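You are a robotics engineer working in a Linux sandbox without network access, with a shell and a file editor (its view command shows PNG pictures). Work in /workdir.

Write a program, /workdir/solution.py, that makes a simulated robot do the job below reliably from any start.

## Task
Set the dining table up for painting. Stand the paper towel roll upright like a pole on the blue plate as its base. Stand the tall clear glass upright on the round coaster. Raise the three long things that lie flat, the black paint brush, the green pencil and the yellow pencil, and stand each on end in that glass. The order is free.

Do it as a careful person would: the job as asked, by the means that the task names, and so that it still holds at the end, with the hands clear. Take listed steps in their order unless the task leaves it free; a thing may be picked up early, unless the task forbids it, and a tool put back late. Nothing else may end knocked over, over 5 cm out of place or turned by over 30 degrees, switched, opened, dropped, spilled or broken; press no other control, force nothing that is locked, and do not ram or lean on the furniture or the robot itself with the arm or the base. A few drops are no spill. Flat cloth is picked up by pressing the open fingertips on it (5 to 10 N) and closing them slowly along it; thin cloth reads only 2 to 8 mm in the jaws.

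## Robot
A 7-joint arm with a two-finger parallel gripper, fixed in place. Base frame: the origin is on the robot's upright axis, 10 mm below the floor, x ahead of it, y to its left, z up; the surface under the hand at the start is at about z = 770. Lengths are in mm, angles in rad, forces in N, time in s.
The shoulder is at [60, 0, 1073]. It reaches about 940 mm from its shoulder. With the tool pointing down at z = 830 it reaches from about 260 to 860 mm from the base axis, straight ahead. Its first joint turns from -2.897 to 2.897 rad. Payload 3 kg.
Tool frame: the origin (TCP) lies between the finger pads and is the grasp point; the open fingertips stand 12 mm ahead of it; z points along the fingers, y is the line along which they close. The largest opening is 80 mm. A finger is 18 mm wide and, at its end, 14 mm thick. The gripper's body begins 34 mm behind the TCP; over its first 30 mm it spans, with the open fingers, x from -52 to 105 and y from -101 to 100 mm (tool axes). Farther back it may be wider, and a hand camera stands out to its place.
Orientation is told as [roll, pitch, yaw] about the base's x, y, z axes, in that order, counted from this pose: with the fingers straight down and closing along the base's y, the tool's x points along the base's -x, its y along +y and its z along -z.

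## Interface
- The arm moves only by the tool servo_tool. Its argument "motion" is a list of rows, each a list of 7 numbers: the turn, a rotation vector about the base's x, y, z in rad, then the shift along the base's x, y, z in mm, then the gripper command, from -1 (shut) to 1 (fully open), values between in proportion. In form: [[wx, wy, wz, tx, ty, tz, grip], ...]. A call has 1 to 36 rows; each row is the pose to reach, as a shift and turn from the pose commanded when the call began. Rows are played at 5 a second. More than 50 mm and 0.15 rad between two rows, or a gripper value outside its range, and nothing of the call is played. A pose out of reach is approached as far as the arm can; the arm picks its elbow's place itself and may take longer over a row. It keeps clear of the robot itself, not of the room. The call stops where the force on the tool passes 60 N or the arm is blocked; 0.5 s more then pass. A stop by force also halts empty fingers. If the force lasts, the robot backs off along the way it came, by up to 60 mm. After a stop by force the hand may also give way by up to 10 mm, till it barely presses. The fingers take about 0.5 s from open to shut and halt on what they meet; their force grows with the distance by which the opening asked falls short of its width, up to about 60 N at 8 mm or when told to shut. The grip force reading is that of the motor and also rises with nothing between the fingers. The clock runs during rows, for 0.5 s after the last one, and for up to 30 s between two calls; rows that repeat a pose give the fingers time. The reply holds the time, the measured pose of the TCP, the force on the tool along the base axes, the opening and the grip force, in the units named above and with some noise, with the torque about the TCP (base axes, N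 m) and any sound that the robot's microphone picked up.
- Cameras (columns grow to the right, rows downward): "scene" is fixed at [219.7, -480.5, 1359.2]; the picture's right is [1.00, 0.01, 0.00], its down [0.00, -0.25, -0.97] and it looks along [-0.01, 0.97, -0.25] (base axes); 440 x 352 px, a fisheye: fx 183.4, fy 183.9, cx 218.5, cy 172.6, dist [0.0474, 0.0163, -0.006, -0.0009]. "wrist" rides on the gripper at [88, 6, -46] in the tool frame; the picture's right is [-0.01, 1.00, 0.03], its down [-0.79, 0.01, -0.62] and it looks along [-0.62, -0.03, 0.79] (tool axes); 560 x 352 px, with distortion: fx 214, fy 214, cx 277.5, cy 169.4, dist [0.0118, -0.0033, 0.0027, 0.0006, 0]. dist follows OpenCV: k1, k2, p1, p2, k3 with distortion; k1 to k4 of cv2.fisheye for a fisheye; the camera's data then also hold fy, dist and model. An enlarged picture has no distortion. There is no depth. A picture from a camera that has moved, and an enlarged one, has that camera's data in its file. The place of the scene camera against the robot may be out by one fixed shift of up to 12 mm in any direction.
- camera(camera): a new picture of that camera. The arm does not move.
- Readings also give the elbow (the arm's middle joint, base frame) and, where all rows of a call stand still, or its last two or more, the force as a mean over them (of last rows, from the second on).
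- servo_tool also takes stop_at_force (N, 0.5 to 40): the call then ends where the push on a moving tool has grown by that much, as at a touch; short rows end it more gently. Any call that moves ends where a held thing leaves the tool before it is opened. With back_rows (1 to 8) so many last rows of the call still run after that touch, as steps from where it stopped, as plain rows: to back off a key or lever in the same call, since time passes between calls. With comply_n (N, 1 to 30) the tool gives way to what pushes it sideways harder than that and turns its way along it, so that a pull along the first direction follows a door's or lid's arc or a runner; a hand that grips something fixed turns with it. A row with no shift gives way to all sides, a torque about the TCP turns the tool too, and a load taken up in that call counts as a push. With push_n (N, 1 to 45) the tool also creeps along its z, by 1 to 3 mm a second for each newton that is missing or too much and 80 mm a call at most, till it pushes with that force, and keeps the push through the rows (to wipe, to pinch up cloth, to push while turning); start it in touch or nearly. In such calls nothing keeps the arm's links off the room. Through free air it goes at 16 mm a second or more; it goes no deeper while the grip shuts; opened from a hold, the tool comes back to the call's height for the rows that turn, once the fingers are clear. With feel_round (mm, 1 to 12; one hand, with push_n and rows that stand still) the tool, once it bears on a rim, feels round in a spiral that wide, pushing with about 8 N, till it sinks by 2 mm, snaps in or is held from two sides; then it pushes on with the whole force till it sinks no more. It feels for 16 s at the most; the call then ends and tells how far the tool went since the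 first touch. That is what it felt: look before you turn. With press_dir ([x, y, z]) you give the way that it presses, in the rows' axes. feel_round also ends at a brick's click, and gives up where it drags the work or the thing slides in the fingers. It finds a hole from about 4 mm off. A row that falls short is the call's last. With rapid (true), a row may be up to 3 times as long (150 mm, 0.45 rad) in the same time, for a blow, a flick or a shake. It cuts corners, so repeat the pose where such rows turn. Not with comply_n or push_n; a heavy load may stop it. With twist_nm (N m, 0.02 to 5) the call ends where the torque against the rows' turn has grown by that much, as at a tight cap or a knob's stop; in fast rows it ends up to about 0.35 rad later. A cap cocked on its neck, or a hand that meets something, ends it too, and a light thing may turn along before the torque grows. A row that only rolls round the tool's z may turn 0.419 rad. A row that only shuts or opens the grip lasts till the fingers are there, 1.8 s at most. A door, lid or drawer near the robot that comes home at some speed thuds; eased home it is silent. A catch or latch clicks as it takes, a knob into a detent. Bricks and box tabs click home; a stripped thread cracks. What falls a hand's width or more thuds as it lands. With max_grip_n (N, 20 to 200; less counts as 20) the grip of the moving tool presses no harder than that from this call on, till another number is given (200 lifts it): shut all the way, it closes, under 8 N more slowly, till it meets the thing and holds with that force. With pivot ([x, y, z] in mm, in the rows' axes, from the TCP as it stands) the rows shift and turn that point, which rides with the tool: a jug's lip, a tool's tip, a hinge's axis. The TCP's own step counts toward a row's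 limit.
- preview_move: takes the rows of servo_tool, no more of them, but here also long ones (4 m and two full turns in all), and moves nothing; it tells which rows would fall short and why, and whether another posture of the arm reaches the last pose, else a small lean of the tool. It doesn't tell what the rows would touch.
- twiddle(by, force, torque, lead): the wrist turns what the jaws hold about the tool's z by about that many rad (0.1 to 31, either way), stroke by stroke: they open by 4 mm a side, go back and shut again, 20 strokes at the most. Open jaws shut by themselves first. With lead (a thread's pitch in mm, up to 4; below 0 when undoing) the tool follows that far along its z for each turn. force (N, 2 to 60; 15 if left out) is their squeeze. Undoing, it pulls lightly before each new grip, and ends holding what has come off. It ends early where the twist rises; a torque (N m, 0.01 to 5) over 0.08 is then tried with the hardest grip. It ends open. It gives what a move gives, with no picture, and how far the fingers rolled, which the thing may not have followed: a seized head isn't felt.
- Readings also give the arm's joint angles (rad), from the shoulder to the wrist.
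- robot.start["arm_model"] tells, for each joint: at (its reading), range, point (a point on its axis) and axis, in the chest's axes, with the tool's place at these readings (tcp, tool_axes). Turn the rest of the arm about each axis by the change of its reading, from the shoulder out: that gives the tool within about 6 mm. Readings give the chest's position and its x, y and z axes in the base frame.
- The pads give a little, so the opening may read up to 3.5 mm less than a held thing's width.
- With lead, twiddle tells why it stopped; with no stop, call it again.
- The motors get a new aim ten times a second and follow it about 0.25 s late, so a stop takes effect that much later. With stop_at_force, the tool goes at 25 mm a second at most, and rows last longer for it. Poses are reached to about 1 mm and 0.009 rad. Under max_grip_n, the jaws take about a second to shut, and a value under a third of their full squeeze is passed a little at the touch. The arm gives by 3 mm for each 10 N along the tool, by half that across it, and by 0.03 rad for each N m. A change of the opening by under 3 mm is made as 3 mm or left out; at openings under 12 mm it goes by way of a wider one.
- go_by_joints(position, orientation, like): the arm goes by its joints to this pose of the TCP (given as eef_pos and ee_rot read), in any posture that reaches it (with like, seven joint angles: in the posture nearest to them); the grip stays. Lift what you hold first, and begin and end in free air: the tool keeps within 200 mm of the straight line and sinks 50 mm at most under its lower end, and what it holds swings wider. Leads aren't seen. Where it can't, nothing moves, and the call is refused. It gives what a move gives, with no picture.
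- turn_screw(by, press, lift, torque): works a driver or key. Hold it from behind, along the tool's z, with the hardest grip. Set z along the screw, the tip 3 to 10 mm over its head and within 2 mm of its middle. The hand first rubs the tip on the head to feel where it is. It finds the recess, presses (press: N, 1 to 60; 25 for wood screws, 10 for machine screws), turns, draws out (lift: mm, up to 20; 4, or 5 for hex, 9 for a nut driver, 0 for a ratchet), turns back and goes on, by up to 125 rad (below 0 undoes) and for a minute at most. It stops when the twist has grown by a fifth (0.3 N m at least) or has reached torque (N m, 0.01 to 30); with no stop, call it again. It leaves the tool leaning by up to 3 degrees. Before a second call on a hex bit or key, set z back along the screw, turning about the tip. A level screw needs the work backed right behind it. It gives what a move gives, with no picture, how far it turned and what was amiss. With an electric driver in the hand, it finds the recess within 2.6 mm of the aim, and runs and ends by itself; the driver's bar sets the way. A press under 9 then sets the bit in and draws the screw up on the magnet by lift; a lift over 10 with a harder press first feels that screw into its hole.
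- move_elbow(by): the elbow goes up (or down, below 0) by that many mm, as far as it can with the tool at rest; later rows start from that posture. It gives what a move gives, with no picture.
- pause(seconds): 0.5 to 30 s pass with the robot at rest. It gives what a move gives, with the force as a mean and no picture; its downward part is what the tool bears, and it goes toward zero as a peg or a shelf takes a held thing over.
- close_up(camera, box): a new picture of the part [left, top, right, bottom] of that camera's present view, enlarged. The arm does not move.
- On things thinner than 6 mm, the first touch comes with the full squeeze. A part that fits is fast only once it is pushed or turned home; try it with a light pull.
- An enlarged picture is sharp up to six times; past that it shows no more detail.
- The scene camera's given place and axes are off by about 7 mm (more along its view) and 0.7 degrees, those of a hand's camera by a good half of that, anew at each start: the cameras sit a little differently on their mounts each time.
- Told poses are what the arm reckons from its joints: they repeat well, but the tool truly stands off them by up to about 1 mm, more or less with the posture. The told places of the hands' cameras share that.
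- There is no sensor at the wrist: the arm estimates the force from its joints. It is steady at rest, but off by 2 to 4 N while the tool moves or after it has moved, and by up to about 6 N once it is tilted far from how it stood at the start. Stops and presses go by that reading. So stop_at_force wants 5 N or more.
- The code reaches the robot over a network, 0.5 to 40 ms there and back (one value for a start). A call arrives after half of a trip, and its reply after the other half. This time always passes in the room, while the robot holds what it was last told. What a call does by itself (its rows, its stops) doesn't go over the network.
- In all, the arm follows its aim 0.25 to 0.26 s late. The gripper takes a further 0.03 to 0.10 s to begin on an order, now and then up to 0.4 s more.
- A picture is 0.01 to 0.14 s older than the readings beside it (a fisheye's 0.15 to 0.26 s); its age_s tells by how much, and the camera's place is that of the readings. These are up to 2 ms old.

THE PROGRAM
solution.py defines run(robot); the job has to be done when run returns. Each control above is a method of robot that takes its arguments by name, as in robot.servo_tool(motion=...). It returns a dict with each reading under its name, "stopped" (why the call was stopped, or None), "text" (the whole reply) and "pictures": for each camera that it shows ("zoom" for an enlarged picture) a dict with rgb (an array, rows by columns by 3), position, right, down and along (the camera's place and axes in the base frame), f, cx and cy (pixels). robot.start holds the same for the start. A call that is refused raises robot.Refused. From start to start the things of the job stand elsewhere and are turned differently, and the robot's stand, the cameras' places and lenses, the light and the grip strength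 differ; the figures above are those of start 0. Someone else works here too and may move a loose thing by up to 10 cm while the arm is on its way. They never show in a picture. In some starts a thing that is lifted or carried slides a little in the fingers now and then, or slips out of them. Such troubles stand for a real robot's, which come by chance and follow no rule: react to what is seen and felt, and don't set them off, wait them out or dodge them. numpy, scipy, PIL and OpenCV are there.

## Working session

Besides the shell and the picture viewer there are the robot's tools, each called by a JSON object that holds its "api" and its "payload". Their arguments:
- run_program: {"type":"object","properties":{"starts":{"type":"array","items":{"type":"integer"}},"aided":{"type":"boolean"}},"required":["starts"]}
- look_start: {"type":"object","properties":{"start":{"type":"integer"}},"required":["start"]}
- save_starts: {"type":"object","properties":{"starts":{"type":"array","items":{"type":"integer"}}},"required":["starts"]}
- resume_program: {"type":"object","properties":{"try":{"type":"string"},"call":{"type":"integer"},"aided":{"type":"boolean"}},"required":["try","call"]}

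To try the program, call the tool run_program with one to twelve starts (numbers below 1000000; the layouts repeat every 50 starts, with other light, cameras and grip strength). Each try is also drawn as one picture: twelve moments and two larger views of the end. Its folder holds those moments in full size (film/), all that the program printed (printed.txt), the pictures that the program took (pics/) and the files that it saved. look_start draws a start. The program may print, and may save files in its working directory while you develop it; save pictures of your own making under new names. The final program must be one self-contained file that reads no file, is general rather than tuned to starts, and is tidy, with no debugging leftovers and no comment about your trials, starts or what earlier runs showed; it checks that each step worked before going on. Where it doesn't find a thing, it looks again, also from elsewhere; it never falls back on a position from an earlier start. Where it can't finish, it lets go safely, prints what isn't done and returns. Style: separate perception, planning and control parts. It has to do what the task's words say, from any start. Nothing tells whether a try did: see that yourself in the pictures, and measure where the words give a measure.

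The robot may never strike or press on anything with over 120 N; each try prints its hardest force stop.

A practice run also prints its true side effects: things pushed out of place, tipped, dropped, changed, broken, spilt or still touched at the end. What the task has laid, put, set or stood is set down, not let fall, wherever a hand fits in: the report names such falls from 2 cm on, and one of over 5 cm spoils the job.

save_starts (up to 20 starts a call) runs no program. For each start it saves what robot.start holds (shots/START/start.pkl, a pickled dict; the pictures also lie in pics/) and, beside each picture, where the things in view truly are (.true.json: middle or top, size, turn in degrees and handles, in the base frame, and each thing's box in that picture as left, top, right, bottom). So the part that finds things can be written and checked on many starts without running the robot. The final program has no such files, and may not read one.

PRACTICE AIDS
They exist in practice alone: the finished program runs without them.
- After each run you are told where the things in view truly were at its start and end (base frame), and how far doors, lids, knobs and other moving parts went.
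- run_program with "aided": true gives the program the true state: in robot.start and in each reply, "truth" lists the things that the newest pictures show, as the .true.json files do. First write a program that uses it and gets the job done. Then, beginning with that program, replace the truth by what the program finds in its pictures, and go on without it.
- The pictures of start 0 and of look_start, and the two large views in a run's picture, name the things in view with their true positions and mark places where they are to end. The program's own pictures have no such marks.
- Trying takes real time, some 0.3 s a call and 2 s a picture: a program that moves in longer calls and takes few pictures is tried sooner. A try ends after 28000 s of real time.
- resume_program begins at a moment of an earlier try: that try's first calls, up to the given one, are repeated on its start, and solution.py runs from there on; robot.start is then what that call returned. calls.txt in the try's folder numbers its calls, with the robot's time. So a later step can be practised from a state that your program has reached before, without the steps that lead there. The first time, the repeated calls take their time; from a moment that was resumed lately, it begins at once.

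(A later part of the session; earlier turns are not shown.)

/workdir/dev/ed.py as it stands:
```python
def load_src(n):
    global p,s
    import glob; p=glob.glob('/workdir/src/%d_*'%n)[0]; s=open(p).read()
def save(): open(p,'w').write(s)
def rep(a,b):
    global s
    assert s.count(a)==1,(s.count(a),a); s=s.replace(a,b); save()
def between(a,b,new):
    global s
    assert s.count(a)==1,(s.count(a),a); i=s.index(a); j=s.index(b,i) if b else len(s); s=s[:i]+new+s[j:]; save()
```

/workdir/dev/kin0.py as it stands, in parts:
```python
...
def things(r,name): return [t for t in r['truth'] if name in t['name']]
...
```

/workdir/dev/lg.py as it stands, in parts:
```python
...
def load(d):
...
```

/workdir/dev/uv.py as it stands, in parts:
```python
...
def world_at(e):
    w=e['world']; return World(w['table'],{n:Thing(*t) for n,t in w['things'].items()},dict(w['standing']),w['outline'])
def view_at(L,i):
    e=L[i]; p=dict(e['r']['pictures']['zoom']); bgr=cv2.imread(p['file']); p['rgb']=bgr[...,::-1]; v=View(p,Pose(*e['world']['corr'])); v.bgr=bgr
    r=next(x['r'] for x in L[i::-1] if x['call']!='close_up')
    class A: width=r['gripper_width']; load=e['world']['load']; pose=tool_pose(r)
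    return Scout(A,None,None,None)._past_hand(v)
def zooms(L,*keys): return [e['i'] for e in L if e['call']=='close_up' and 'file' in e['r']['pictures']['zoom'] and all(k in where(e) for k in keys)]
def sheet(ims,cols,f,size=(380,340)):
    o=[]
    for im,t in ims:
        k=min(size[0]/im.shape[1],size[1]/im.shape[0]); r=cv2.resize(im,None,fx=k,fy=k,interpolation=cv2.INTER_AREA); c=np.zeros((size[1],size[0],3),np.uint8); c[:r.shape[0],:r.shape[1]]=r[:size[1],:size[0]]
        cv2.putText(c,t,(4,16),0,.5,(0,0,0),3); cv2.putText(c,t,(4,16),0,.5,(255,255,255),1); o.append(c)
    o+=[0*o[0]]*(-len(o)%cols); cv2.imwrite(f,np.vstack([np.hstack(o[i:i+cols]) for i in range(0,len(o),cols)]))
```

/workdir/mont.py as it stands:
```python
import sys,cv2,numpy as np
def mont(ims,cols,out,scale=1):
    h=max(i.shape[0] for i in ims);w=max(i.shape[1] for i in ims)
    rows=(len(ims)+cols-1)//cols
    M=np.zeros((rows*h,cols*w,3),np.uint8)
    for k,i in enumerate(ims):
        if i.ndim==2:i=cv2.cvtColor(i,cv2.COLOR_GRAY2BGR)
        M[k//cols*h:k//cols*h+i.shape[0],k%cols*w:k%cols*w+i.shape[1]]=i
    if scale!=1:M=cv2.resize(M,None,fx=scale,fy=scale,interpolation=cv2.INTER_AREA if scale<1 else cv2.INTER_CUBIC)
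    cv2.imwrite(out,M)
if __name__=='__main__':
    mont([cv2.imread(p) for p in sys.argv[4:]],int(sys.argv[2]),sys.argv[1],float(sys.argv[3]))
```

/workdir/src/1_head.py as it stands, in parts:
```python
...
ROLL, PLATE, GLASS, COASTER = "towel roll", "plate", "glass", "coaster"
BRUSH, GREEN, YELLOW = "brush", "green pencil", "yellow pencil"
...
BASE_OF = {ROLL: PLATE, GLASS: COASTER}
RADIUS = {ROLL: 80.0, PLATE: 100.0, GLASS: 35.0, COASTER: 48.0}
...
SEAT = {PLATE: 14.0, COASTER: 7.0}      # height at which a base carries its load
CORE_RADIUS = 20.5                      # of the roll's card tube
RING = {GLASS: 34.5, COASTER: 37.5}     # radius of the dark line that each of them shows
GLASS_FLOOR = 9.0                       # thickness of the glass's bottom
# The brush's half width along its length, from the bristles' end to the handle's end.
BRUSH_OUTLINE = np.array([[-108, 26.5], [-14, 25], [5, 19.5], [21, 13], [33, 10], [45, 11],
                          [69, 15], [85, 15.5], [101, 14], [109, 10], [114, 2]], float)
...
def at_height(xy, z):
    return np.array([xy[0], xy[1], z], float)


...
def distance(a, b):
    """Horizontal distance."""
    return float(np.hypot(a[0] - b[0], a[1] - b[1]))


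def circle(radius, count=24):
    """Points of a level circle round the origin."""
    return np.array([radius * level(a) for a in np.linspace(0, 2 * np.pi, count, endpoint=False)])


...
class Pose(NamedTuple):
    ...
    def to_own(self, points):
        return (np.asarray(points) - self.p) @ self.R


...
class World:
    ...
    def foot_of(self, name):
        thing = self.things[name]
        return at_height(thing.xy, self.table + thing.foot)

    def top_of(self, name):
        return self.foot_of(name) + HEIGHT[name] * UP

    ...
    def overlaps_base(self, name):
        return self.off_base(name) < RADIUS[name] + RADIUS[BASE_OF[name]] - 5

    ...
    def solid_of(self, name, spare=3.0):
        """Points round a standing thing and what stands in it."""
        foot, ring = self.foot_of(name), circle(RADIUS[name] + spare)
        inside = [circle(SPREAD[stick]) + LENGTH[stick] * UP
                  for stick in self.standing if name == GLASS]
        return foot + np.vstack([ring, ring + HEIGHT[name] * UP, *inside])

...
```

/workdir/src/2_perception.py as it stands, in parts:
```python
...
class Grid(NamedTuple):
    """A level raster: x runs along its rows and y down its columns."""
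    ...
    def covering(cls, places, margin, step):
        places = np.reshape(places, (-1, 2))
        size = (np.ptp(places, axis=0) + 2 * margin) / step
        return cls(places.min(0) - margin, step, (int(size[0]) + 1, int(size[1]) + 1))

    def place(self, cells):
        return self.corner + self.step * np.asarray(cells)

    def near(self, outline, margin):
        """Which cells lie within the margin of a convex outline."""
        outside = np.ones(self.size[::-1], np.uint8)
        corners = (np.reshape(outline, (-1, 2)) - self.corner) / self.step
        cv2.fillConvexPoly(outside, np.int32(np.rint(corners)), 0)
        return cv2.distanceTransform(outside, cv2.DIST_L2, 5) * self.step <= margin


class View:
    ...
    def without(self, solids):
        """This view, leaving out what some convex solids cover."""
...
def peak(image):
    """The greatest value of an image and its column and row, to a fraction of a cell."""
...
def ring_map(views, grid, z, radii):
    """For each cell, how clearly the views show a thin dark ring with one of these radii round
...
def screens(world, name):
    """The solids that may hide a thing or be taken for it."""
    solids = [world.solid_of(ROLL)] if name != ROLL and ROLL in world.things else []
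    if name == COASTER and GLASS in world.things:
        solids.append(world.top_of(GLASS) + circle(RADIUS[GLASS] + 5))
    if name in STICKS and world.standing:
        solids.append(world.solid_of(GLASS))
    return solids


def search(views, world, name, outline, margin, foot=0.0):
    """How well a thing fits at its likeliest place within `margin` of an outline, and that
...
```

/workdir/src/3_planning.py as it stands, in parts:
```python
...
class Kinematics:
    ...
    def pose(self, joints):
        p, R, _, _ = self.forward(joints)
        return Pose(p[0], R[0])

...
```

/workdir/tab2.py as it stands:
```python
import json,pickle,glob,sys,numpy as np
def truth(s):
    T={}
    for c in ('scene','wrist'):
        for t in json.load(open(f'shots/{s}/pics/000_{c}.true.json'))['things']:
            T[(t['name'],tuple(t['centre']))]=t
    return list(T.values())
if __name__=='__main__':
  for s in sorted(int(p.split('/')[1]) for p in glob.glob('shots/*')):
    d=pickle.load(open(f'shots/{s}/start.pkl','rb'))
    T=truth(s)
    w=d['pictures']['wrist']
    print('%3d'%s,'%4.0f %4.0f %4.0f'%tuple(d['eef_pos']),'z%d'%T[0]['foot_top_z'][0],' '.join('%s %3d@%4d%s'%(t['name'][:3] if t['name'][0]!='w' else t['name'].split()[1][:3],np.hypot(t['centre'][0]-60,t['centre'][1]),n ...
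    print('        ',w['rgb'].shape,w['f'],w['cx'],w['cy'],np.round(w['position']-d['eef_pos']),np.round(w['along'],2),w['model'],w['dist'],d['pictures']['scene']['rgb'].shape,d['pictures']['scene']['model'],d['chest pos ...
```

```bash
cd /workdir && sed -n 300,360p src/3_planning.py; cat dev/t_mock.py; cat dev/rec.py; cat dev/uv.py; cat dev/d.sh; ls runs
```

```text
    def _shortest(self, nodes, margin, obstacles, balls):
        """Numbers of the nodes on the shortest way from node 0 to node 1 that keeps the margin
        (or, near those two, the gap that they have)."""
        at_node = self._gaps(nodes, obstacles, balls)
        usable = {1, *np.flatnonzero(at_node > margin)}
        needed = np.minimum(margin, at_node - 3)
        queue = [(0.0, [0])]
        while queue:
            length, path = heapq.heappop(queue)
            here = path[-1]
            if len(path) > 1:
                if here not in usable:
                    continue
                before = path[-2]
                count = int(np.abs(nodes[here] - nodes[before]).max() / 0.03) + 3
                gaps = self._gaps(np.linspace(nodes[before], nodes[here], count), obstacles, balls)
                if (gaps < np.interp(np.linspace(0, 1, count), [0, 0.4, 0.6, 1],
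                                     [needed[before], margin, margin, needed[here]])).any():
                    continue
            if here == 1:
                return path
            usable.discard(here)
            for other in usable:
                hop = 0.7 + np.linalg.norm(nodes[other] - nodes[here])
                heapq.heappush(queue, (length + hop, path + [other]))
        return None

    def _short_hops(self, a, b):
        """Cuts a joint move into hops in which the TCP keeps near the straight line."""
        p = self.kin.forward(np.linspace(a, b, 15))[0]
        bulge = np.linalg.norm(p - np.linspace(p[0], p[-1], 15), axis=1).max()
        if bulge < 160 and p[:, 2].min() > min(p[0, 2], p[-1, 2]) - 35:
            return [b]
        return self._short_hops(a, (a + b) / 2) + self._short_hops((a + b) / 2, b)

    # ---- bare places ---------------------------------------------------------------------

    def _bare_places(self, world, obstacles, room, length=0.0):
        """Places within easy reach that have `room` round a line pointing away from the robot."""
        along = np.linspace(-0.45, 0.45, 7) * length
        for out, angle in itertools.product(range(420, 790, 60), np.linspace(-2.6, 2.6, 53)):
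            covered = SHOULDER[:2] + np.outer(out + along, level(angle)[:2])
            if (min(map(world.inside_table, covered)) > room
                    and obstacles.column_gaps(covered, room, world.table).min() > 0):
                yield Thing(covered.mean(0), angle)

    def free_spots(self, world, name, near):
        """The thing on bare places of the table, the nearest to `near` first."""
        spots = self._bare_places(world, Obstacles(world, without=[name]),
                                  RADIUS.get(name, 35.0) + 20.0, LENGTH.get(name, 0.0))
        return sorted(spots, key=lambda spot: distance(spot.xy, near))

    def table_touches(self, world, joints):
        """Ways to set the fingertips on the bare table, well away from all things."""
        obstacles = Obstacles(world)
        moves = []
        for spot in self._bare_places(world, obstacles, 50.0):
            touch = stick_grasp(world.table, spot.xy, spot.heading + np.pi, 0.1, 0.0)
            room = obstacles.column_gaps(spot.xy[None], 0.0, world.table)[0]
            moves.append(Move([touch.raised(STICK_HOVER), touch],
                              abs(distance(spot.xy, SHOULDER) - 540) / 200 - min(room, 160) / 50))
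exec(open('/workdir/dev/off.py').read()); exec(open('/workdir/dev/mock.py').read())
import traceback
for n in map(int,sys.argv[1:]):
    m=Mock(n); T=patch(m); t=time.time()
    try: u=Job(m).work()
    except Exception as e: u=traceback.format_exc(-3)
    print(n,u or '',m.n,'%.0fs'%(time.time()-t),end='; ',flush=True)

# ---- development recorder ----
import pickle as _pickle, sys as _sys, time as _time
class _Rec:
    def __init__(s,robot):
        s._r=robot; s.start=robot.start; s.Refused=robot.Refused; s.log=[]; s._add('start',{},robot.start)
    def _add(s,name,kw,r):
        f=_sys._getframe(2); st=[]; w=None
        while f:
            if f.f_code.co_filename.endswith('solution.py'):
                st.append((f.f_code.co_name,f.f_locals.get('name') if isinstance(f.f_locals.get('name'),str) else None))
                if f.f_code.co_name=='work':
                    j=f.f_locals['self']; W=j.world
                    w=dict(table=W.table,things={n:(t.xy,t.heading,t.foot) for n,t in W.things.items()},standing=dict(W.standing),outline=W.outline,corr=tuple(j.scout.eyes.correction),load=j.arm.load,tilt=j.hold and j.hold.tilt)
            f=f.f_back
        r={k:v for k,v in r.items() if k!='text'}
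        r['pictures']={c:{a:b for a,b in p.items() if a!='rgb'} for c,p in r.get('pictures',{}).items()}
        s.log.append(dict(call=name,kw=kw,r=r,stack=st[::-1],world=w))
    def __getattr__(s,name):
        def f(**kw):
            try: r=getattr(s._r,name)(**kw)
            except s.Refused as e:
                print('REFUSED',name,e); raise
            s._add(name,kw,r); return r
        return f
def _fmt(x):
    if isinstance(x,Thing): return '(%.1f %.1f h%.0f f%.1f)'%(*x.xy,np.degrees(x.heading),x.foot)
    if isinstance(x,Move): return 'Move(c%.1f h%.0f t%.2f)'%(x.cost,np.degrees(x.heading),x.tilt)
    if isinstance(x,Pose): return str(np.round(x.p,1))
    if isinstance(x,tuple): return ' '.join(map(_fmt,x))
    if isinstance(x,np.ndarray): return str(np.round(x).astype(int).tolist()) if x.size<7 else ''
    if isinstance(x,(float,np.floating)): return '%.2f'%x
    return str(x)
_run=run
def run(robot):
    rec=_Rec(robot); t=_time.time(); out=open('dbg.txt','w'); G=globals()
    def traced(f,label,after=None):
        def g(*a,**k):
            r=f(*a,**k)
            if _sys._getframe(1).f_code.co_name!='<genexpr>':
                out.write('%d %s %s<%s %s\n'%(len(rec.log)-1,label,' '.join(x for x in a if isinstance(x,str)),_sys._getframe(1).f_code.co_name,_fmt(after(*a) if after else r))); out.flush()
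            return r
        return g
    for n in ('search','still_there','search_in_glass','calibrate','find_with_height'): G[n]=traced(G[n],n)
    G['print']=traced(print,'PRINT',lambda *a:str(a[-1]))
    Arm.touch_down=traced(Arm.touch_down,'touch'); Arm.grip=traced(Arm.grip,'grip',lambda s,f:s.width); Arm.travel=traced(Arm.travel,'travel')
    try: _run(rec)
    finally:
        _pickle.dump(rec.log,open('log.pkl','wb')); out.write('real %.0f s, cpu %.0f s\n'%(_time.time()-t,_time.process_time())); out.flush()
exec(open('/workdir/dev/lg.py').read())
from mont import mont
cv2.setNumThreads(1)
def world_at(e):
    w=e['world']; return World(w['table'],{n:Thing(*t) for n,t in w['things'].items()},dict(w['standing']),w['outline'])
def view_at(L,i):
    e=L[i]; p=dict(e['r']['pictures']['zoom']); bgr=cv2.imread(p['file']); p['rgb']=bgr[...,::-1]; v=View(p,Pose(*e['world']['corr'])); v.bgr=bgr
    r=next(x['r'] for x in L[i::-1] if x['call']!='close_up')
    class A: width=r['gripper_width']; load=e['world']['load']; pose=tool_pose(r)
    return Scout(A,None,None,None)._past_hand(v)
def zooms(L,*keys): return [e['i'] for e in L if e['call']=='close_up' and 'file' in e['r']['pictures']['zoom'] and all(k in where(e) for k in keys)]
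def sheet(ims,cols,f,size=(380,340)):
    o=[]
    for im,t in ims:
        k=min(size[0]/im.shape[1],size[1]/im.shape[0]); r=cv2.resize(im,None,fx=k,fy=k,interpolation=cv2.INTER_AREA); c=np.zeros((size[1],size[0],3),np.uint8); c[:r.shape[0],:r.shape[1]]=r[:size[1],:size[0]]
        cv2.putText(c,t,(4,16),0,.5,(0,0,0),3); cv2.putText(c,t,(4,16),0,.5,(255,255,255),1); o.append(c)
    o+=[0*o[0]]*(-len(o)%cols); cv2.imwrite(f,np.vstack([np.hstack(o[i:i+cols]) for i in range(0,len(o),cols)]))
#!/bin/bash
# d.sh RUN from to [exclude-regex]
awk -v a=$2 -v b=$3 '$1>=a && $1<=b' /workdir/runs/$1/dbg.txt | grep -v "travel.*look_at\|travel.*_views_from\|^[0-9]* calib\|confirm True\|_take_column None\|${4:-XXXX}" | sed 's/search //; s/towel //g; s/<find_near//; s/<find_on_table/:T/; s/ h0 f/ f/; s/ f0.0//; s/<_carefully.*//; s/<<dictcomp>//; s/search_in_glass/IN/; s/ pencil//g; s/<look_into_glass//; s/, /,/g' | tr '\n' ';'; echo
002_start1
005_start1
006_start0
007_start18
008_start18
009_start18
011_start26
011_start36
012_start0
012_start1
012_start12
012_start2
012_start27
012_start3
012_start34
012_start42
012_start5
012_start6
012_start8
012_start9
013_start0
013_start1
013_start10
013_start2
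013_start26
013_start3
013_start5
013_start6
013_start8
013_start9
014_start3
014_start5
014_start6
014_start9
015_start400
015_start401
015_start410
015_start422
016_start400
017_start400
018_start400
019_start400
020_start422
```

```bash
cd /workdir && cat dev/lg.py dev/off.py dev/mock.py; ls dev; ls runs/015_start410 runs/015_start401; ls shots | wc -l
```

```text
exec(open('/workdir/dev/off.py').read())
import os
def load(d):
    L=pickle.load(open(d+'/log.pkl','rb')); fs=sorted(glob.glob(d+'/pics/*.png'),key=lambda f:(int(os.path.basename(f).split('_')[0]),f))
    k=0
    for i,e in enumerate(L):
        e['i']=i
        for c in sorted(e['r']['pictures']):
            if k<len(fs):
                assert c in fs[k],(c,fs[k]); e['r']['pictures'][c]['file']=fs[k]
            k+=1
    return L
def where(e): return '/'.join(a+(':'+b[:3] if b else '') for a,b in e['stack'] if a not in('run','_play','__init__','g','work','attempt','achieve','_carefully','aimed_at','_close_up','<listcomp>','<genexpr>'))
import sys,time,pickle; sys.path.insert(0,'/workdir')
from tab2 import truth
import glob
for f in sorted(glob.glob('/workdir/src/*.py')): exec(compile(open(f).read(),f,'exec'))
NAMES={'paper towel roll':ROLL,'waffle plate':PLATE,'water glass':GLASS,'coaster':COASTER,'paint brush':BRUSH}
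def world_of(T):
    w=World(min(t['foot_top_z'][0] for t in T)); pen=[GREEN,YELLOW]
    for t in T:
        n=NAMES.get(t['name']) or pen.pop(0)
        w.things[n]=Thing(np.array(t['centre'][:2]),np.radians(t['yaw'])+(np.pi if n==BRUSH else 0))
    return w
def setup(s):
    st=pickle.load(open(f'/workdir/shots/{s}/start.pkl','rb'))
    kin=Kinematics(st); q=np.array(st['joint angles']); tool=kin.pose(q); c=st['pictures']['wrist']
    mount=Pose(tool.to_own(c['position']),tool.R.T@np.column_stack([c['right'],c['down'],c['along']]))
    return st,Planner(kin,mount),world_of(truth(s)),q
def outline_of(w):
    return cv2.convexHull(np.array([t.xy+110*level(a)[:2] for t in w.things.values() for a in HEADINGS],np.float32))
class Mock:
    class Refused(Exception): pass
    def __init__(s,n,T=None):
        s.start=pickle.load(open(f'/workdir/shots/{n}/start.pkl','rb')); s.T=T or truth(n); s.start['truth']=s.T
        s.k=Kinematics(s.start); s.q=np.array(s.start['joint angles']); s.P=s.k.pose(s.q); s.w=80; s.held=None; s.n=0
        c=s.c=s.start['pictures']['wrist']; s.m=Pose(s.P.to_own(c['position']),s.P.R.T@np.column_stack([c['right'],c['down'],c['along']]))
        s.z=min(t['foot_top_z'][0] for t in s.T)
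    def rd(s,stopped=None):
        if s.held:
            t,rel,d=s.held; t['centre']=list(s.P.to_base(rel)); d=t['dir']=s.P.R@d; t['yaw']=np.degrees(np.arctan2(d[1],d[0])); t['tilt']=round(np.degrees(np.arcsin(min(1,abs(d[2])))))
        return {'eef_pos':list(s.P.p),'ee_rot':list(Rotation.from_matrix(s.P.R@TOOL_AT_ZERO).as_euler('xyz')),'joint angles':list(s.q),'gripper_width':s.w,'stopped':stopped,'truth':s.T,'contact_force':[0,0,0],'finger_force':0,'pictures':{},'clock':0}
    def go_by_joints(s,position,orientation,like):
        s.n+=1; s.q=np.array(like); s.P=s.k.pose(s.q); return s.rd()
    def low(s):
        if not s.held: return s.P.p[2]-12*abs(s.P.R[2,2])-9*abs(s.P.R[2,0])-s.z
        s.rd(); t=s.held[0]; z=t['centre'][2]-s.z
        on=lambda n:any(n in u['name'] and distance(u['centre'],t['centre'])<60 for u in s.T)
        if 'roll' in t['name']: return z-139.5-14*on('plate')
        if 'glass' in t['name']: return z-70-7*on('coaster')
        return z-(t['size'][0]/2+16 if t['tilt']>45 else t['size'][2]/2)
    def servo_tool(s,motion,**kw):
        s.n+=1; P0=s.P; M=np.array(motion); D=np.diff(np.vstack([np.zeros(7),M]),axis=0)
        assert len(M)<=36 and np.linalg.norm(D[:,:3],axis=1).max()<=.15 and np.linalg.norm(D[:,3:6],axis=1).max()<=50
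        for r in M:
            P=Pose(P0.p+r[3:6],turn(r[:3])@P0.R); q,ok=s.k.inverse(P.p,P.R,s.q,8)
            if not ok[0]: print('MOCK short',np.round(s.q,2)); return s.rd('short')
            dz=P.p[2]-s.P.p[2]; s.q=q[0]; s.P=P
            if 'stop_at_force' in kw and dz<-.1 and s.low()<0: s.P=s.P.raised(-s.low()); return s.rd('force')
        w=(M[-1,6]+1)*40
        if w>0: s.rd(); s.held=None; s.w=w
        elif not s.held:
            def dist(t):
                c=np.array(t['centre']); d=level(np.radians(t['yaw']))
                if t['name'] in('pencil','paint brush'): return np.linalg.norm(c+np.clip((s.P.p-c)@d,-100,100)*d-s.P.p)
                return np.linalg.norm(c+UP*t['size'][2]/2-s.P.p)
            t=min((t for t in s.T if t['name'] not in('coaster','waffle plate')),key=dist)
            s.held=(t,s.P.to_own(t['centre']),s.P.R.T@level(np.radians(t['yaw']))); s.w={'pencil':6.2,'paint brush':50.3,'water glass':70,'paper towel roll':56}[t['name']]
        return s.rd()
    def camera(s,camera,box=None):
        R=s.P.R@s.m.R; c={**s.c,'position':s.P.to_base(s.m.p),'right':R[:,0],'down':R[:,1],'along':R[:,2]}
        return {'pictures':{camera if box is None else 'zoom':c},'truth':s.T,'stopped':None}
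    close_up=camera
    def pause(s,seconds): return s.rd()
def patch(m):
    import builtins
    pens=[t for t in m.T if t['name']=='pencil']; T={NAMES[t['name']]:t for t in m.T if t['name'] in NAMES}; T[GREEN],T[YELLOW]=pens
    out=outline_of(world_of(m.T))
    def th(n,foot=0): return Thing(np.array(T[n]['centre'][:2]),np.radians(T[n]['yaw'])+np.pi*(n==BRUSH),foot)
    def search(views,world,name,outline,margin,foot=0.):
        return float(np.ndim(outline)>1 or distance(outline,T[name]['centre'])<margin),th(name,foot)
    def search_in_glass(views,world,name):
        c=T[name]['centre']-world.foot_of(GLASS); d=T[name].get('dir',UP); d=d*np.sign(d[2])
        return float(T[name]['tilt']>45),c+np.outer([-.5,.5],d)*LENGTH[name]
    globals().update(calibrate=lambda v,t,d:(m.z+(2 if d>1 else 0),out,AS_TOLD),search=search,search_in_glass=search_in_glass,find_on_table=lambda v,w,n:th(n),still_there=lambda v,w,n:distance(w.things[n].xy,T[n]['centre'])<5)
    return T
aided.py
base0.py
build.sh
d.sh
d1.py
e1.py
e2.py
e3.py
e4.py
e5.py
e6.py
e7.py
ed.py
g.py
inhand.py
kin0.py
lay.py
lg.py
mock.py
off.py
rec.py
show.py
t_cal.py
t_local.py
t_mock.py
t_plan.py
t_survey.py
uv.py
vw.py
runs/015_start401:
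calls.txt
dbg.txt
film
film.png
log.pkl
pics
printed.txt
solution.py

runs/015_start410:
calls.txt
dbg.txt
film
film.png
log.pkl
pics
printed.txt
solution.py
60
```

```bash
cd /workdir && cat dev/t_local.py dev/t_survey.py; for r in 400 401 410 422; do echo == $r; cat runs/015_start$r/printed.txt | cut -c1-200 | uniq -c | head -20; done
```

```text
exec(open('/workdir/dev/vw.py').read())
import collections
out=collections.defaultdict(list)
def column(foot,r,h): return np.vstack([foot+circle(r),foot+circle(r)+h*UP])
for d in sorted(glob.glob('runs/013_*'))+['runs/011_start36']:
    if d.endswith('t10'): continue
    r=Run(d)
    for label,w,k,n in (('plate','column:tow/locate:pla/shot',1,PLATE),('plate-held','column:tow/shot',-2,PLATE),('plate-after','column:tow/shot',-1,PLATE),('roll','column:tow/locate:tow/shot',1,ROLL),('roll-hover','column:tow/shot',0,ROLL),('roll-held','column:tow/shot',1,ROLL),
        ('coa','column:gla/locate:coa/shot',1,COASTER),('coa-held','column:gla/shot',2,COASTER),('coa-after','column:gla/shot',-1,COASTER),('coa-under','column:gla/locate:gla/shot',-1,COASTER),('gla','column:gla/locate:gla/shot',1,GLASS),('gla-hover','column:gla/shot',0,GLASS),('gla-held','column:gla/shot',2,GLASS),
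        ('gla-2p','stick:bru/locate:gla/shot',1,GLASS),('gla-full','stick:bru/locate:gla/shot',-1,GLASS),
        *[(k+x,f'stick:{k}/{f}:{k}/shot',i,n) for k,n in (('gre',GREEN),('yel',YELLOW),('bru',BRUSH)) for x,f,i in (('','locate',-1),('-hover','grab',-2),('-held','grab',-1))]):
        if len(sys.argv)>1 and label not in sys.argv[1:]: continue
        sh=[s for s in r.shots if s['where']==w][k]; v=r.view(sh); T=true_of(sh,n)
        if not T: out[label].append('-'); continue
        t=min(T,key=lambda t:distance(t['centre'],v.pose.p)); c=np.array(t['centre']); foot=t['foot_top_z'][0]-r.table if n in BASE_OF else 0
        if n!=ROLL:
            for u in true_of(sh,ROLL): v=v.without([column(np.array(u['centre'])-139.5*UP,83,279)])
        f,th=search([v],World(r.z),n,c[None,:2]+5,130,foot); s='%.2f %s'%(f,err(n,th,T))
        if '-' not in label:
            h=level(np.radians(t['yaw']))*LENGTH.get(n,0)/2; R=RADIUS.get(n,30 if n==BRUSH else 6)+3
            v=v.without([np.vstack([column(at_height(c+e*h,r.z),R,HEIGHT[n]) for e in (-1,1)])]); s+=' (%.2f)'%search([v],World(r.z),n,c[None,:2],250)[0]
        out[label].append(s)
for k in out: print(k,' | '.join(out[k]))
exec(open('/workdir/dev/vw.py').read())
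for d in sys.argv[1:]:
    r=Run(d); V=r.survey(); T=truth(int(d.split('start')[1])%50); w=World(r.z,outline=r.outline)
    th=find_on_table(V,w,ROLL); g=Grid.covering(th.xy,130,6.); r.corr=AS_TOLD; z=calibrate(r.survey(),770.,15.)[0]
    print(d[9:],err(ROLL,th,T),'dz %.1f'%(z-r.table),end=' | ')
== 400
      1 glass: the arm was stopped: stopped in row 5: the held thing left the tool; the commanded pose is now the measured one
      5 glass: the glass was not seen clearly
      1 green pencil: the glass was not seen clearly
      1 REFUSED go_by_joints it found no way there; nothing moved
      3 green pencil: the glass was not seen clearly
      1 yellow pencil: the glass was not seen clearly
      2 REFUSED go_by_joints it found no way there; nothing moved
      1 yellow pencil: the arm was stopped: the held thing left the tool; the commanded pose is now the measured one
      1 yellow pencil: the glass was not seen clearly
      1 yellow pencil: the arm was stopped: stopped in row 4: the held thing left the tool; the commanded pose is now the measured one
      1 brush: the glass was not seen clearly
      2 REFUSED go_by_joints it found no way there; nothing moved
      1 brush: the arm has no free way
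      1 glass: the glass was not seen clearly
      1 Not in place: glass, green pencil, yellow pencil, brush
== 401
      1 glass: no grasp brings it onto its base
      4 glass: the glass was not seen clearly
      1 glass: the coaster was not seen clearly
      1 green pencil: the glass was not seen clearly
      1 green pencil: the fingers stand 0 mm apart
      1 green pencil: the glass was not seen clearly
      1 the arm was stopped: the held thing left the tool; the commanded pose is now the measured one
      1 green pencil: the glass was not seen clearly
      1 yellow pencil: the glass was not seen clearly
      1 glass: the coaster was not seen clearly
      1 Not in place: glass, green pencil
== 410
      5 glass: the coaster was not seen clearly
      1 green pencil: the arm was stopped: the held thing left the tool; the commanded pose is now the measured one
      1 glass: the coaster was not found
      1 Not in place: glass, green pencil
== 422
      1 towel roll: the towel roll is no longer where it was
      3 towel roll: it does not bear where it should
      2 glass: the coaster was not found
      1 glass: the coaster was not seen clearly
      1 glass: the glass was not seen clearly
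      1 green pencil: the glass was not seen clearly
      1 the arm was stopped: the held thing left the tool; the commanded pose is now the measured one
      3 green pencil: the glass was not seen clearly
      1 yellow pencil: the glass was not seen clearly
      1 REFUSED go_by_joints it found no way there; nothing moved
      1 yellow pencil: the glass was not seen clearly
      1 REFUSED go_by_joints it found no way there; nothing moved
      1 yellow pencil: the glass was not seen clearly
      1 REFUSED go_by_joints it found no way there; nothing moved
      1 yellow pencil: the glass was not seen clearly
      1 REFUSED go_by_joints it found no way there; nothing moved
      1 Not in place: glass, green pencil
```

```bash
cd /workdir && export OMP_NUM_THREADS=1 OPENBLAS_NUM_THREADS=1 && cat > /tmp/a.py <<'E'
exec(open('/workdir/dev/uv.py').read())
L=load('runs/015_start410')
idx=zooms(L,'locate:coa','look_at')
print(idx)
idx2=zooms(L,'look_into_glass'); print(idx2)
idx3=zooms(L,'locate:gla','look_at'); print(idx3)
sel=idx[:4]+idx2[:2]+idx2[-2:]+idx3[2:4]+idx3[-2:]
sheet([(view_at(L,i).bgr,str(i)) for i in sel],4,'/tmp/s.png',(330,300))
E
python /tmp/a.py
```

```text
[92, 108, 114, 120, 159, 166, 173, 190, 196, 202, 242, 249, 255, 261, 267, 273, 279, 285, 292, 302, 308, 314, 320, 353, 359, 366, 372, 379, 391, 397, 403, 542, 549, 555]
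[428, 430, 432, 434, 466, 468, 492, 494, 528, 530, 532, 534, 606, 608, 610, 612]
[45, 94, 455, 479, 509]
```

View /tmp/s.png

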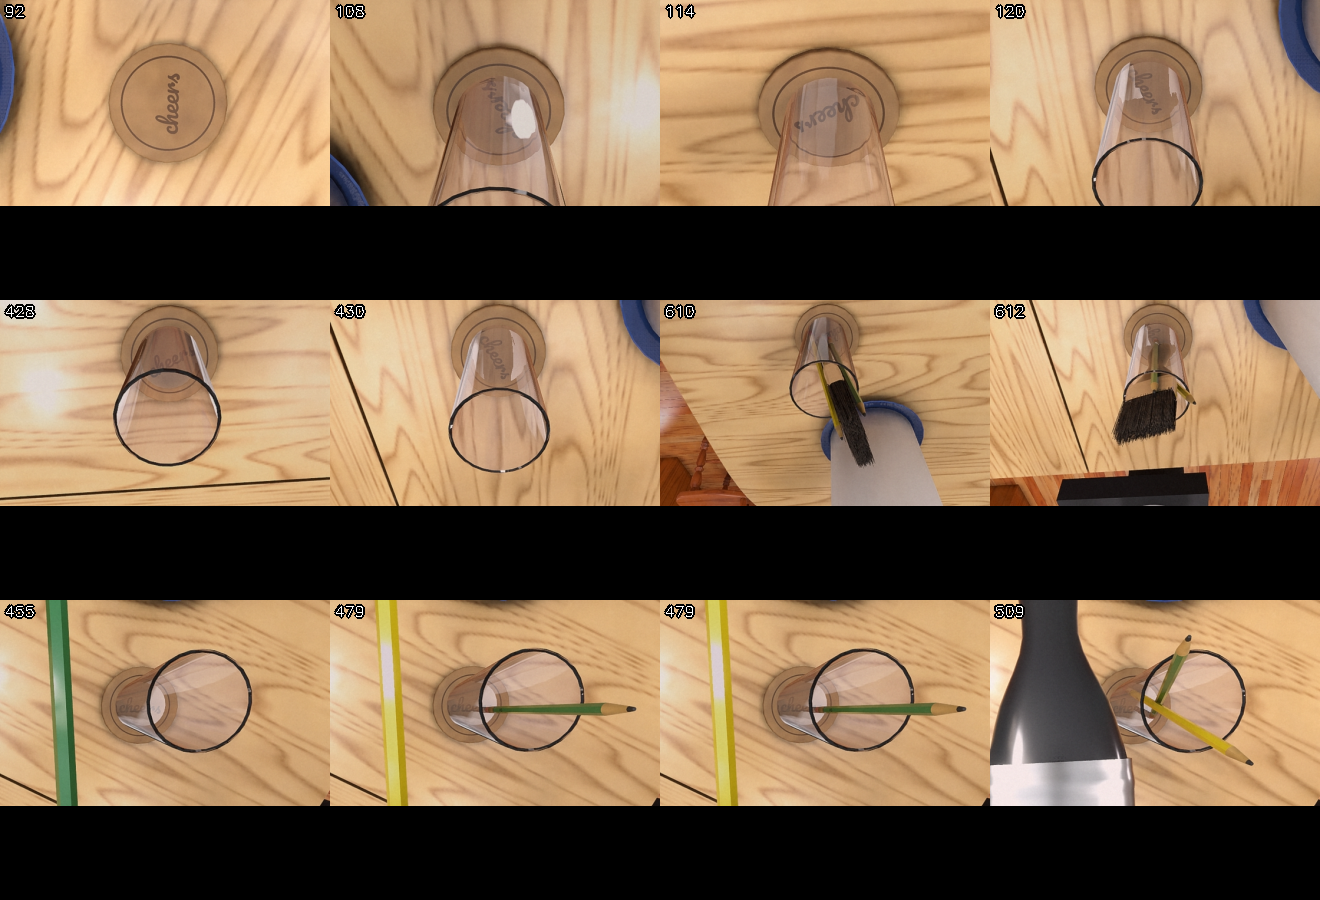

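```bash
cd /workdir && export OMP_NUM_THREADS=1 OPENBLAS_NUM_THREADS=1 && cat > /tmp/a.py <<'E'
exec(open('/workdir/dev/uv.py').read())
for run in (410,422,401,400):
    L=load('runs/015_start%d'%run)
    idx=zooms(L,'locate:coa','look_at'); idx2=zooms(L,'look_into_glass')
    w0=world_at(L[idx[0]+2]); c=w0.things[COASTER].xy
    for i in idx[:4]+idx2[:1]+idx2[-1:]:
        v=view_at(L,i); w=world_at(L[i]); out=[]
        for masked in (0,1):
          for r in (36.5,37.5,38,38.5,39.5):
            g=Grid.covering(c,60+15,1.0); a=g.near(c,15)
            f,cell=peak(a*ring_map([v.without(screens(w,COASTER)) if masked else v],g,w.table+7,[r])); out.append('%.2f'%f)
          out.append('|')
        print(run,i,*out,v.clear.shape,'%.2f'%(v.lens[0,0]/v.pose.to_own(at_height(c,w.table))[2]))
E
python /tmp/a.py
```

```text
410 92 0.75 0.83 0.45 0.08 0.08 | 0.75 0.83 0.45 0.08 0.08 | (350, 560) 2.07
410 108 0.39 0.49 0.41 0.29 0.26 | 0.39 0.49 0.41 0.29 0.26 | (350, 560) 2.30
410 114 0.46 0.47 0.44 0.28 0.24 | 0.46 0.47 0.44 0.28 0.24 | (350, 560) 2.48
410 120 0.38 0.48 0.40 0.25 0.20 | 0.38 0.48 0.40 0.25 0.20 | (350, 560) 1.89
410 428 0.63 0.31 0.32 0.32 0.15 | 0.69 0.73 0.66 0.50 0.28 | (350, 560) 1.71
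410 612 0.47 0.52 0.39 0.25 0.19 | 0.52 0.61 0.48 0.31 0.22 | (350, 560) 1.21
422 146 0.79 0.81 0.42 0.12 0.14 | 0.79 0.81 0.42 0.12 0.14 | (350, 560) 2.12
422 163 0.47 0.45 0.42 0.32 0.25 | 0.47 0.45 0.42 0.32 0.25 | (350, 560) 2.13
422 169 0.44 0.43 0.40 0.29 0.22 | 0.44 0.43 0.40 0.29 0.22 | (350, 560) 2.13
422 175 0.47 0.51 0.42 0.28 0.25 | 0.47 0.51 0.42 0.28 0.25 | (350, 560) 1.58
422 501 0.62 0.32 0.34 0.31 0.19 | 0.71 0.66 0.60 0.46 0.27 | (350, 560) 1.75
422 1218 0.42 0.47 0.44 0.33 0.23 | 0.42 0.50 0.47 0.36 0.25 | (350, 560) 1.24
401 80 0.69 0.85 0.54 0.09 0.08 | 0.69 0.85 0.54 0.09 0.08 | (350, 560) 2.05
401 96 0.37 0.42 0.39 0.24 0.16 | 0.37 0.42 0.39 0.24 0.16 | (350, 560) 2.08
401 102 0.43 0.44 0.36 0.27 0.22 | 0.43 0.44 0.36 0.27 0.22 | (350, 560) 2.09
401 108 0.39 0.49 0.45 0.32 0.29 | 0.39 0.49 0.45 0.32 0.29 | (350, 560) 2.08
401 474 0.35 0.49 0.44 0.27 0.25 | 0.35 0.49 0.44 0.27 0.25 | (350, 560) 1.65
401 831 0.42 0.51 0.41 0.26 0.21 | 0.71 0.74 0.62 0.42 0.27 | (350, 560) 1.14
400 94 0.78 0.79 0.37 0.08 0.07 | 0.78 0.79 0.37 0.08 0.07 | (350, 560) 1.98
400 108 0.77 0.77 0.33 0.07 0.06 | 0.77 0.77 0.33 0.07 0.06 | (350, 560) 1.98
400 160 0.77 0.79 0.35 0.08 0.08 | 0.77 0.79 0.35 0.08 0.08 | (350, 560) 1.49
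400 208 0.71 0.74 0.29 0.08 0.07 | 0.71 0.74 0.29 0.08 0.07 | (350, 560) 1.49
400 418 0.00 0.00 0.00 0.00 0.00 | 0.00 0.00 0.00 0.00 0.00 | (350, 560) 2.08
400 914 0.71 0.83 0.47 0.09 0.10 | 0.71 0.83 0.47 0.09 0.10 | (350, 560) 1.21
```

```bash
cd /workdir && export OMP_NUM_THREADS=1 OPENBLAS_NUM_THREADS=1 && cat > /tmp/a.py <<'E'
exec(open('/workdir/dev/uv.py').read())
RING[COASTER]=37.1
for run in (410,422,401):
    L=load('runs/015_start%d'%run)
    idx=zooms(L,'locate:coa','look_at'); idx2=zooms(L,'look_into_glass')
    w0=world_at(L[idx[0]+2]); c=w0.things[COASTER].xy
    for i in idx[1:5]+idx[-2:]+idx2[:1]+idx2[-1:]:
        v=view_at(L,i); w=world_at(L[i]); out=[]
        for rb in (22,26,29,32):
            sol=[w.solid_of(ROLL),np.vstack([w.top_of(GLASS)+circle(39),w.foot_of(GLASS)+circle(rb)])]
            g=Grid.covering(c,110+63,1.0); a=g.near(c,110)
            m=ring_map([v.without(sol)],g,w.table+7,[RING[COASTER]])
            f,cell=peak(a*m); f2,_=peak(a*~g.near(c,12)*m); out.append('%.2f/%.1f (%.2f)'%(f,distance(g.place(cell),c),f2))
        print(run,i,*out)
E
python /tmp/a.py
```

```text
410 108 0.78/0.5 (0.33) 0.80/0.5 (0.25) 0.82/0.5 (0.25) 0.81/0.5 (0.25)
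410 114 0.82/0.6 (0.26) 0.86/0.6 (0.28) 0.86/0.6 (0.25) 0.86/0.6 (0.26)
410 120 0.80/0.6 (0.27) 0.83/0.6 (0.33) 0.84/0.6 (0.26) 0.83/0.6 (0.26)
410 159 0.00/244.7 (0.00) 0.00/244.7 (0.00) 0.00/244.7 (0.00) 0.00/244.7 (0.00)
410 549 0.00/244.7 (0.00) 0.00/244.7 (0.00) 0.00/244.7 (0.00) 0.00/244.7 (0.00)
410 555 0.00/244.7 (0.00) 0.00/244.7 (0.00) 0.00/244.7 (0.00) 0.00/244.7 (0.00)
410 428 0.82/0.3 (0.33) 0.82/0.3 (0.32) 0.83/0.3 (0.32) 0.83/0.3 (0.32)
410 612 0.82/0.5 (0.26) 0.84/0.5 (0.26) 0.84/0.5 (0.26) 0.83/0.5 (0.26)
422 163 0.78/1.2 (0.27) 0.83/1.3 (0.33) 0.86/1.3 (0.39) 0.85/1.3 (0.24)
422 169 0.78/1.2 (0.37) 0.80/1.2 (0.33) 0.83/1.2 (0.28) 0.82/1.2 (0.26)
422 175 0.78/1.4 (0.31) 0.83/1.4 (0.37) 0.84/1.4 (0.37) 0.84/1.4 (0.27)
422 228 0.77/0.4 (0.27) 0.81/0.4 (0.31) 0.84/0.4 (0.36) 0.84/0.4 (0.24)
422 379 0.00/106.7 (0.00) 0.00/106.7 (0.00) 0.00/106.7 (0.00) 0.00/106.7 (0.00)
422 1208 0.00/244.7 (0.00) 0.00/244.7 (0.00) 0.00/244.7 (0.00) 0.00/244.7 (0.00)
422 501 0.81/0.4 (0.33) 0.81/0.4 (0.33) 0.81/0.4 (0.33) 0.77/0.4 (0.33)
422 1218 0.78/1.0 (0.28) 0.80/1.0 (0.28) 0.80/1.0 (0.32) 0.77/1.1 (0.35)
401 96 0.80/1.4 (0.30) 0.83/1.4 (0.29) 0.84/1.4 (0.21) 0.84/1.4 (0.21)
401 102 0.77/1.9 (0.35) 0.82/1.9 (0.29) 0.83/1.9 (0.27) 0.83/1.9 (0.30)
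401 108 0.79/0.2 (0.26) 0.83/0.2 (0.30) 0.84/0.2 (0.28) 0.83/0.2 (0.28)
401 129 0.00/89.9 (0.00) 0.00/89.9 (0.00) 0.00/89.9 (0.00) 0.00/90.2 (0.00)
401 813 0.53/37.0 (0.53) 0.53/37.0 (0.53) 0.53/37.0 (0.53) 0.53/37.0 (0.53)
401 819 0.80/0.9 (0.32) 0.79/0.9 (0.35) 0.72/0.9 (0.35) 0.72/0.9 (0.26)
401 474 0.79/1.5 (0.36) 0.81/1.5 (0.34) 0.82/1.5 (0.28) 0.82/1.5 (0.28)
401 831 0.83/1.3 (0.43) 0.83/1.3 (0.43) 0.77/1.2 (0.43) 0.61/1.1 (0.43)
```

```bash
cd /workdir && export OMP_NUM_THREADS=1 OPENBLAS_NUM_THREADS=1 && cat > /tmp/e.py <<'E'
exec(open('/workdir/dev/ed.py').read())
load_src(1)
rep('''CORE_RADIUS = 20.5                      # of the roll's card tube
RING = {GLASS: 34.5, COASTER: 37.5} ''','''CORE_RADIUS = 19.5                      # of the hole in the roll's card tube
RING = {GLASS: 34.5, COASTER: 37.1} ''')
rep('''GLASS_FLOOR = 9.0                       # thickness of the glass's bottom
''','''GLASS_FLOOR = 9.0                       # thickness of the glass's bottom
GLASS_FOOT = 29.0                       # and its radius
''')
load_src(2)
rep('''    if name == COASTER and GLASS in world.things:
        solids.append(world.top_of(GLASS) + circle(RADIUS[GLASS] + 5))
''','''    if name == COASTER and PLATE in world.things:
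        solids.append(world.solid_of(PLATE))
    if name == COASTER and GLASS in world.things:
        solids.append(np.vstack([world.top_of(GLASS) + circle(RADIUS[GLASS] + 4),
                                 world.foot_of(GLASS) + circle(GLASS_FOOT)]))
''')
E
python /tmp/e.py
cat > /tmp/a.py <<'E'
exec(open('/workdir/dev/uv.py').read())
import collections
for run in (400,401,410,422):
    L=load('runs/015_start%d'%run); out=collections.defaultdict(list)
    for n in (ROLL,PLATE,GLASS,GREEN,YELLOW,BRUSH):
        for i in zooms(L,'look_at:'+n[:3])[:7]:
            v=view_at(L,i); w=world_at(L[i])
            if n in BASE_OF and BASE_OF[n] in w.things: w.things[n].foot=SEAT[BASE_OF[n]]*w.overlaps_base(n)
            f,th=search([v],w,n,w.things[n].xy,110,w.things[n].foot); out[n].append('%.2f/%.0f'%(f,distance(th.xy,w.things[n].xy)))
    print(run); [print('  ',k,*o) for k,o in out.items()]
E
python /tmp/a.py; grep -h "find_on_table" runs/015_start4*/dbg.txt | awk '$1<60' | sed 's/search //; s/<find_on_table//; s/(.*//' | tr '\n' ';'
```

```text
400
   towel roll 0.88/7 0.87/1 0.87/12 0.87/0 0.88/0 0.85/0 0.86/0
   plate 0.87/1 0.89/0 0.91/1 0.91/1 0.93/0 0.90/2
   glass 0.92/1 0.94/0 0.22/94 0.26/88 0.23/106 0.27/105 0.29/85
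   green pencil 0.91/2 0.92/2 0.91/5 0.91/6
   yellow pencil 0.80/4 0.88/0 0.77/4 0.88/0
   brush 0.70/1
401
   towel roll 0.87/10 0.87/1 0.84/2 0.88/0 0.85/2 0.86/2
   plate 0.92/0 0.91/1 0.92/0 0.92/0 0.91/1
   glass 0.93/1 0.94/0 0.94/2 0.93/0 0.94/8 0.92/8 0.88/77
   green pencil 0.90/1 0.90/2 0.91/64 0.91/1 0.92/2
   yellow pencil 0.92/1
   brush 0.78/1
410
   towel roll 0.88/2 0.87/0 0.83/1 0.83/0 0.85/0 0.84/0
   plate 0.83/1 0.77/1 0.76/1 0.85/3 0.77/3
   glass 0.95/0 0.95/0 0.95/3 0.92/4 0.92/5 0.83/5 0.90/3
   green pencil 0.90/2 0.73/2
   yellow pencil 0.88/0
   brush 0.80/1 0.88/4 0.88/0
422
   towel roll 0.85/1 0.80/0 0.82/98 0.81/0 0.85/5 0.86/18 0.83/6
   plate 0.86/1 0.87/0 0.88/0 0.86/0 0.87/0 0.86/0 0.86/0
   glass 0.92/1 0.93/0 0.93/2 0.92/1 0.92/6 0.90/5 0.92/5
   green pencil 0.89/2 0.88/4 0.88/8 0.88/8
   yellow pencil 0.57/2 0.92/5 0.93/5 0.92/6
   brush 0.75/1
43 glass 0.90 ;45 plate 0.81 ;45 coaster 0.81 ;45 green pencil 0.91 ;45 yellow pencil 0.87 ;45 brush 0.79 ;47 glass 0.82 ;50 plate 0.76 ;50 coaster 0.71 ;50 green pencil 0.91 ;50 yellow pencil 0.91 ;50 brush 0.80 ;43 glass 0.89 ;45 plate 0.74 ;45 coaster 0.83 ;45 green pencil 0.90 ;45 yellow pencil 0.90 ;45 brush 0.75 ;46 glass 0.82 ;48 plate 0.78 ;48 coaster 0.71 ;48 green pencil 0.88 ;48 yellow pencil 0.92 ;48 brush 0.74 ;
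```

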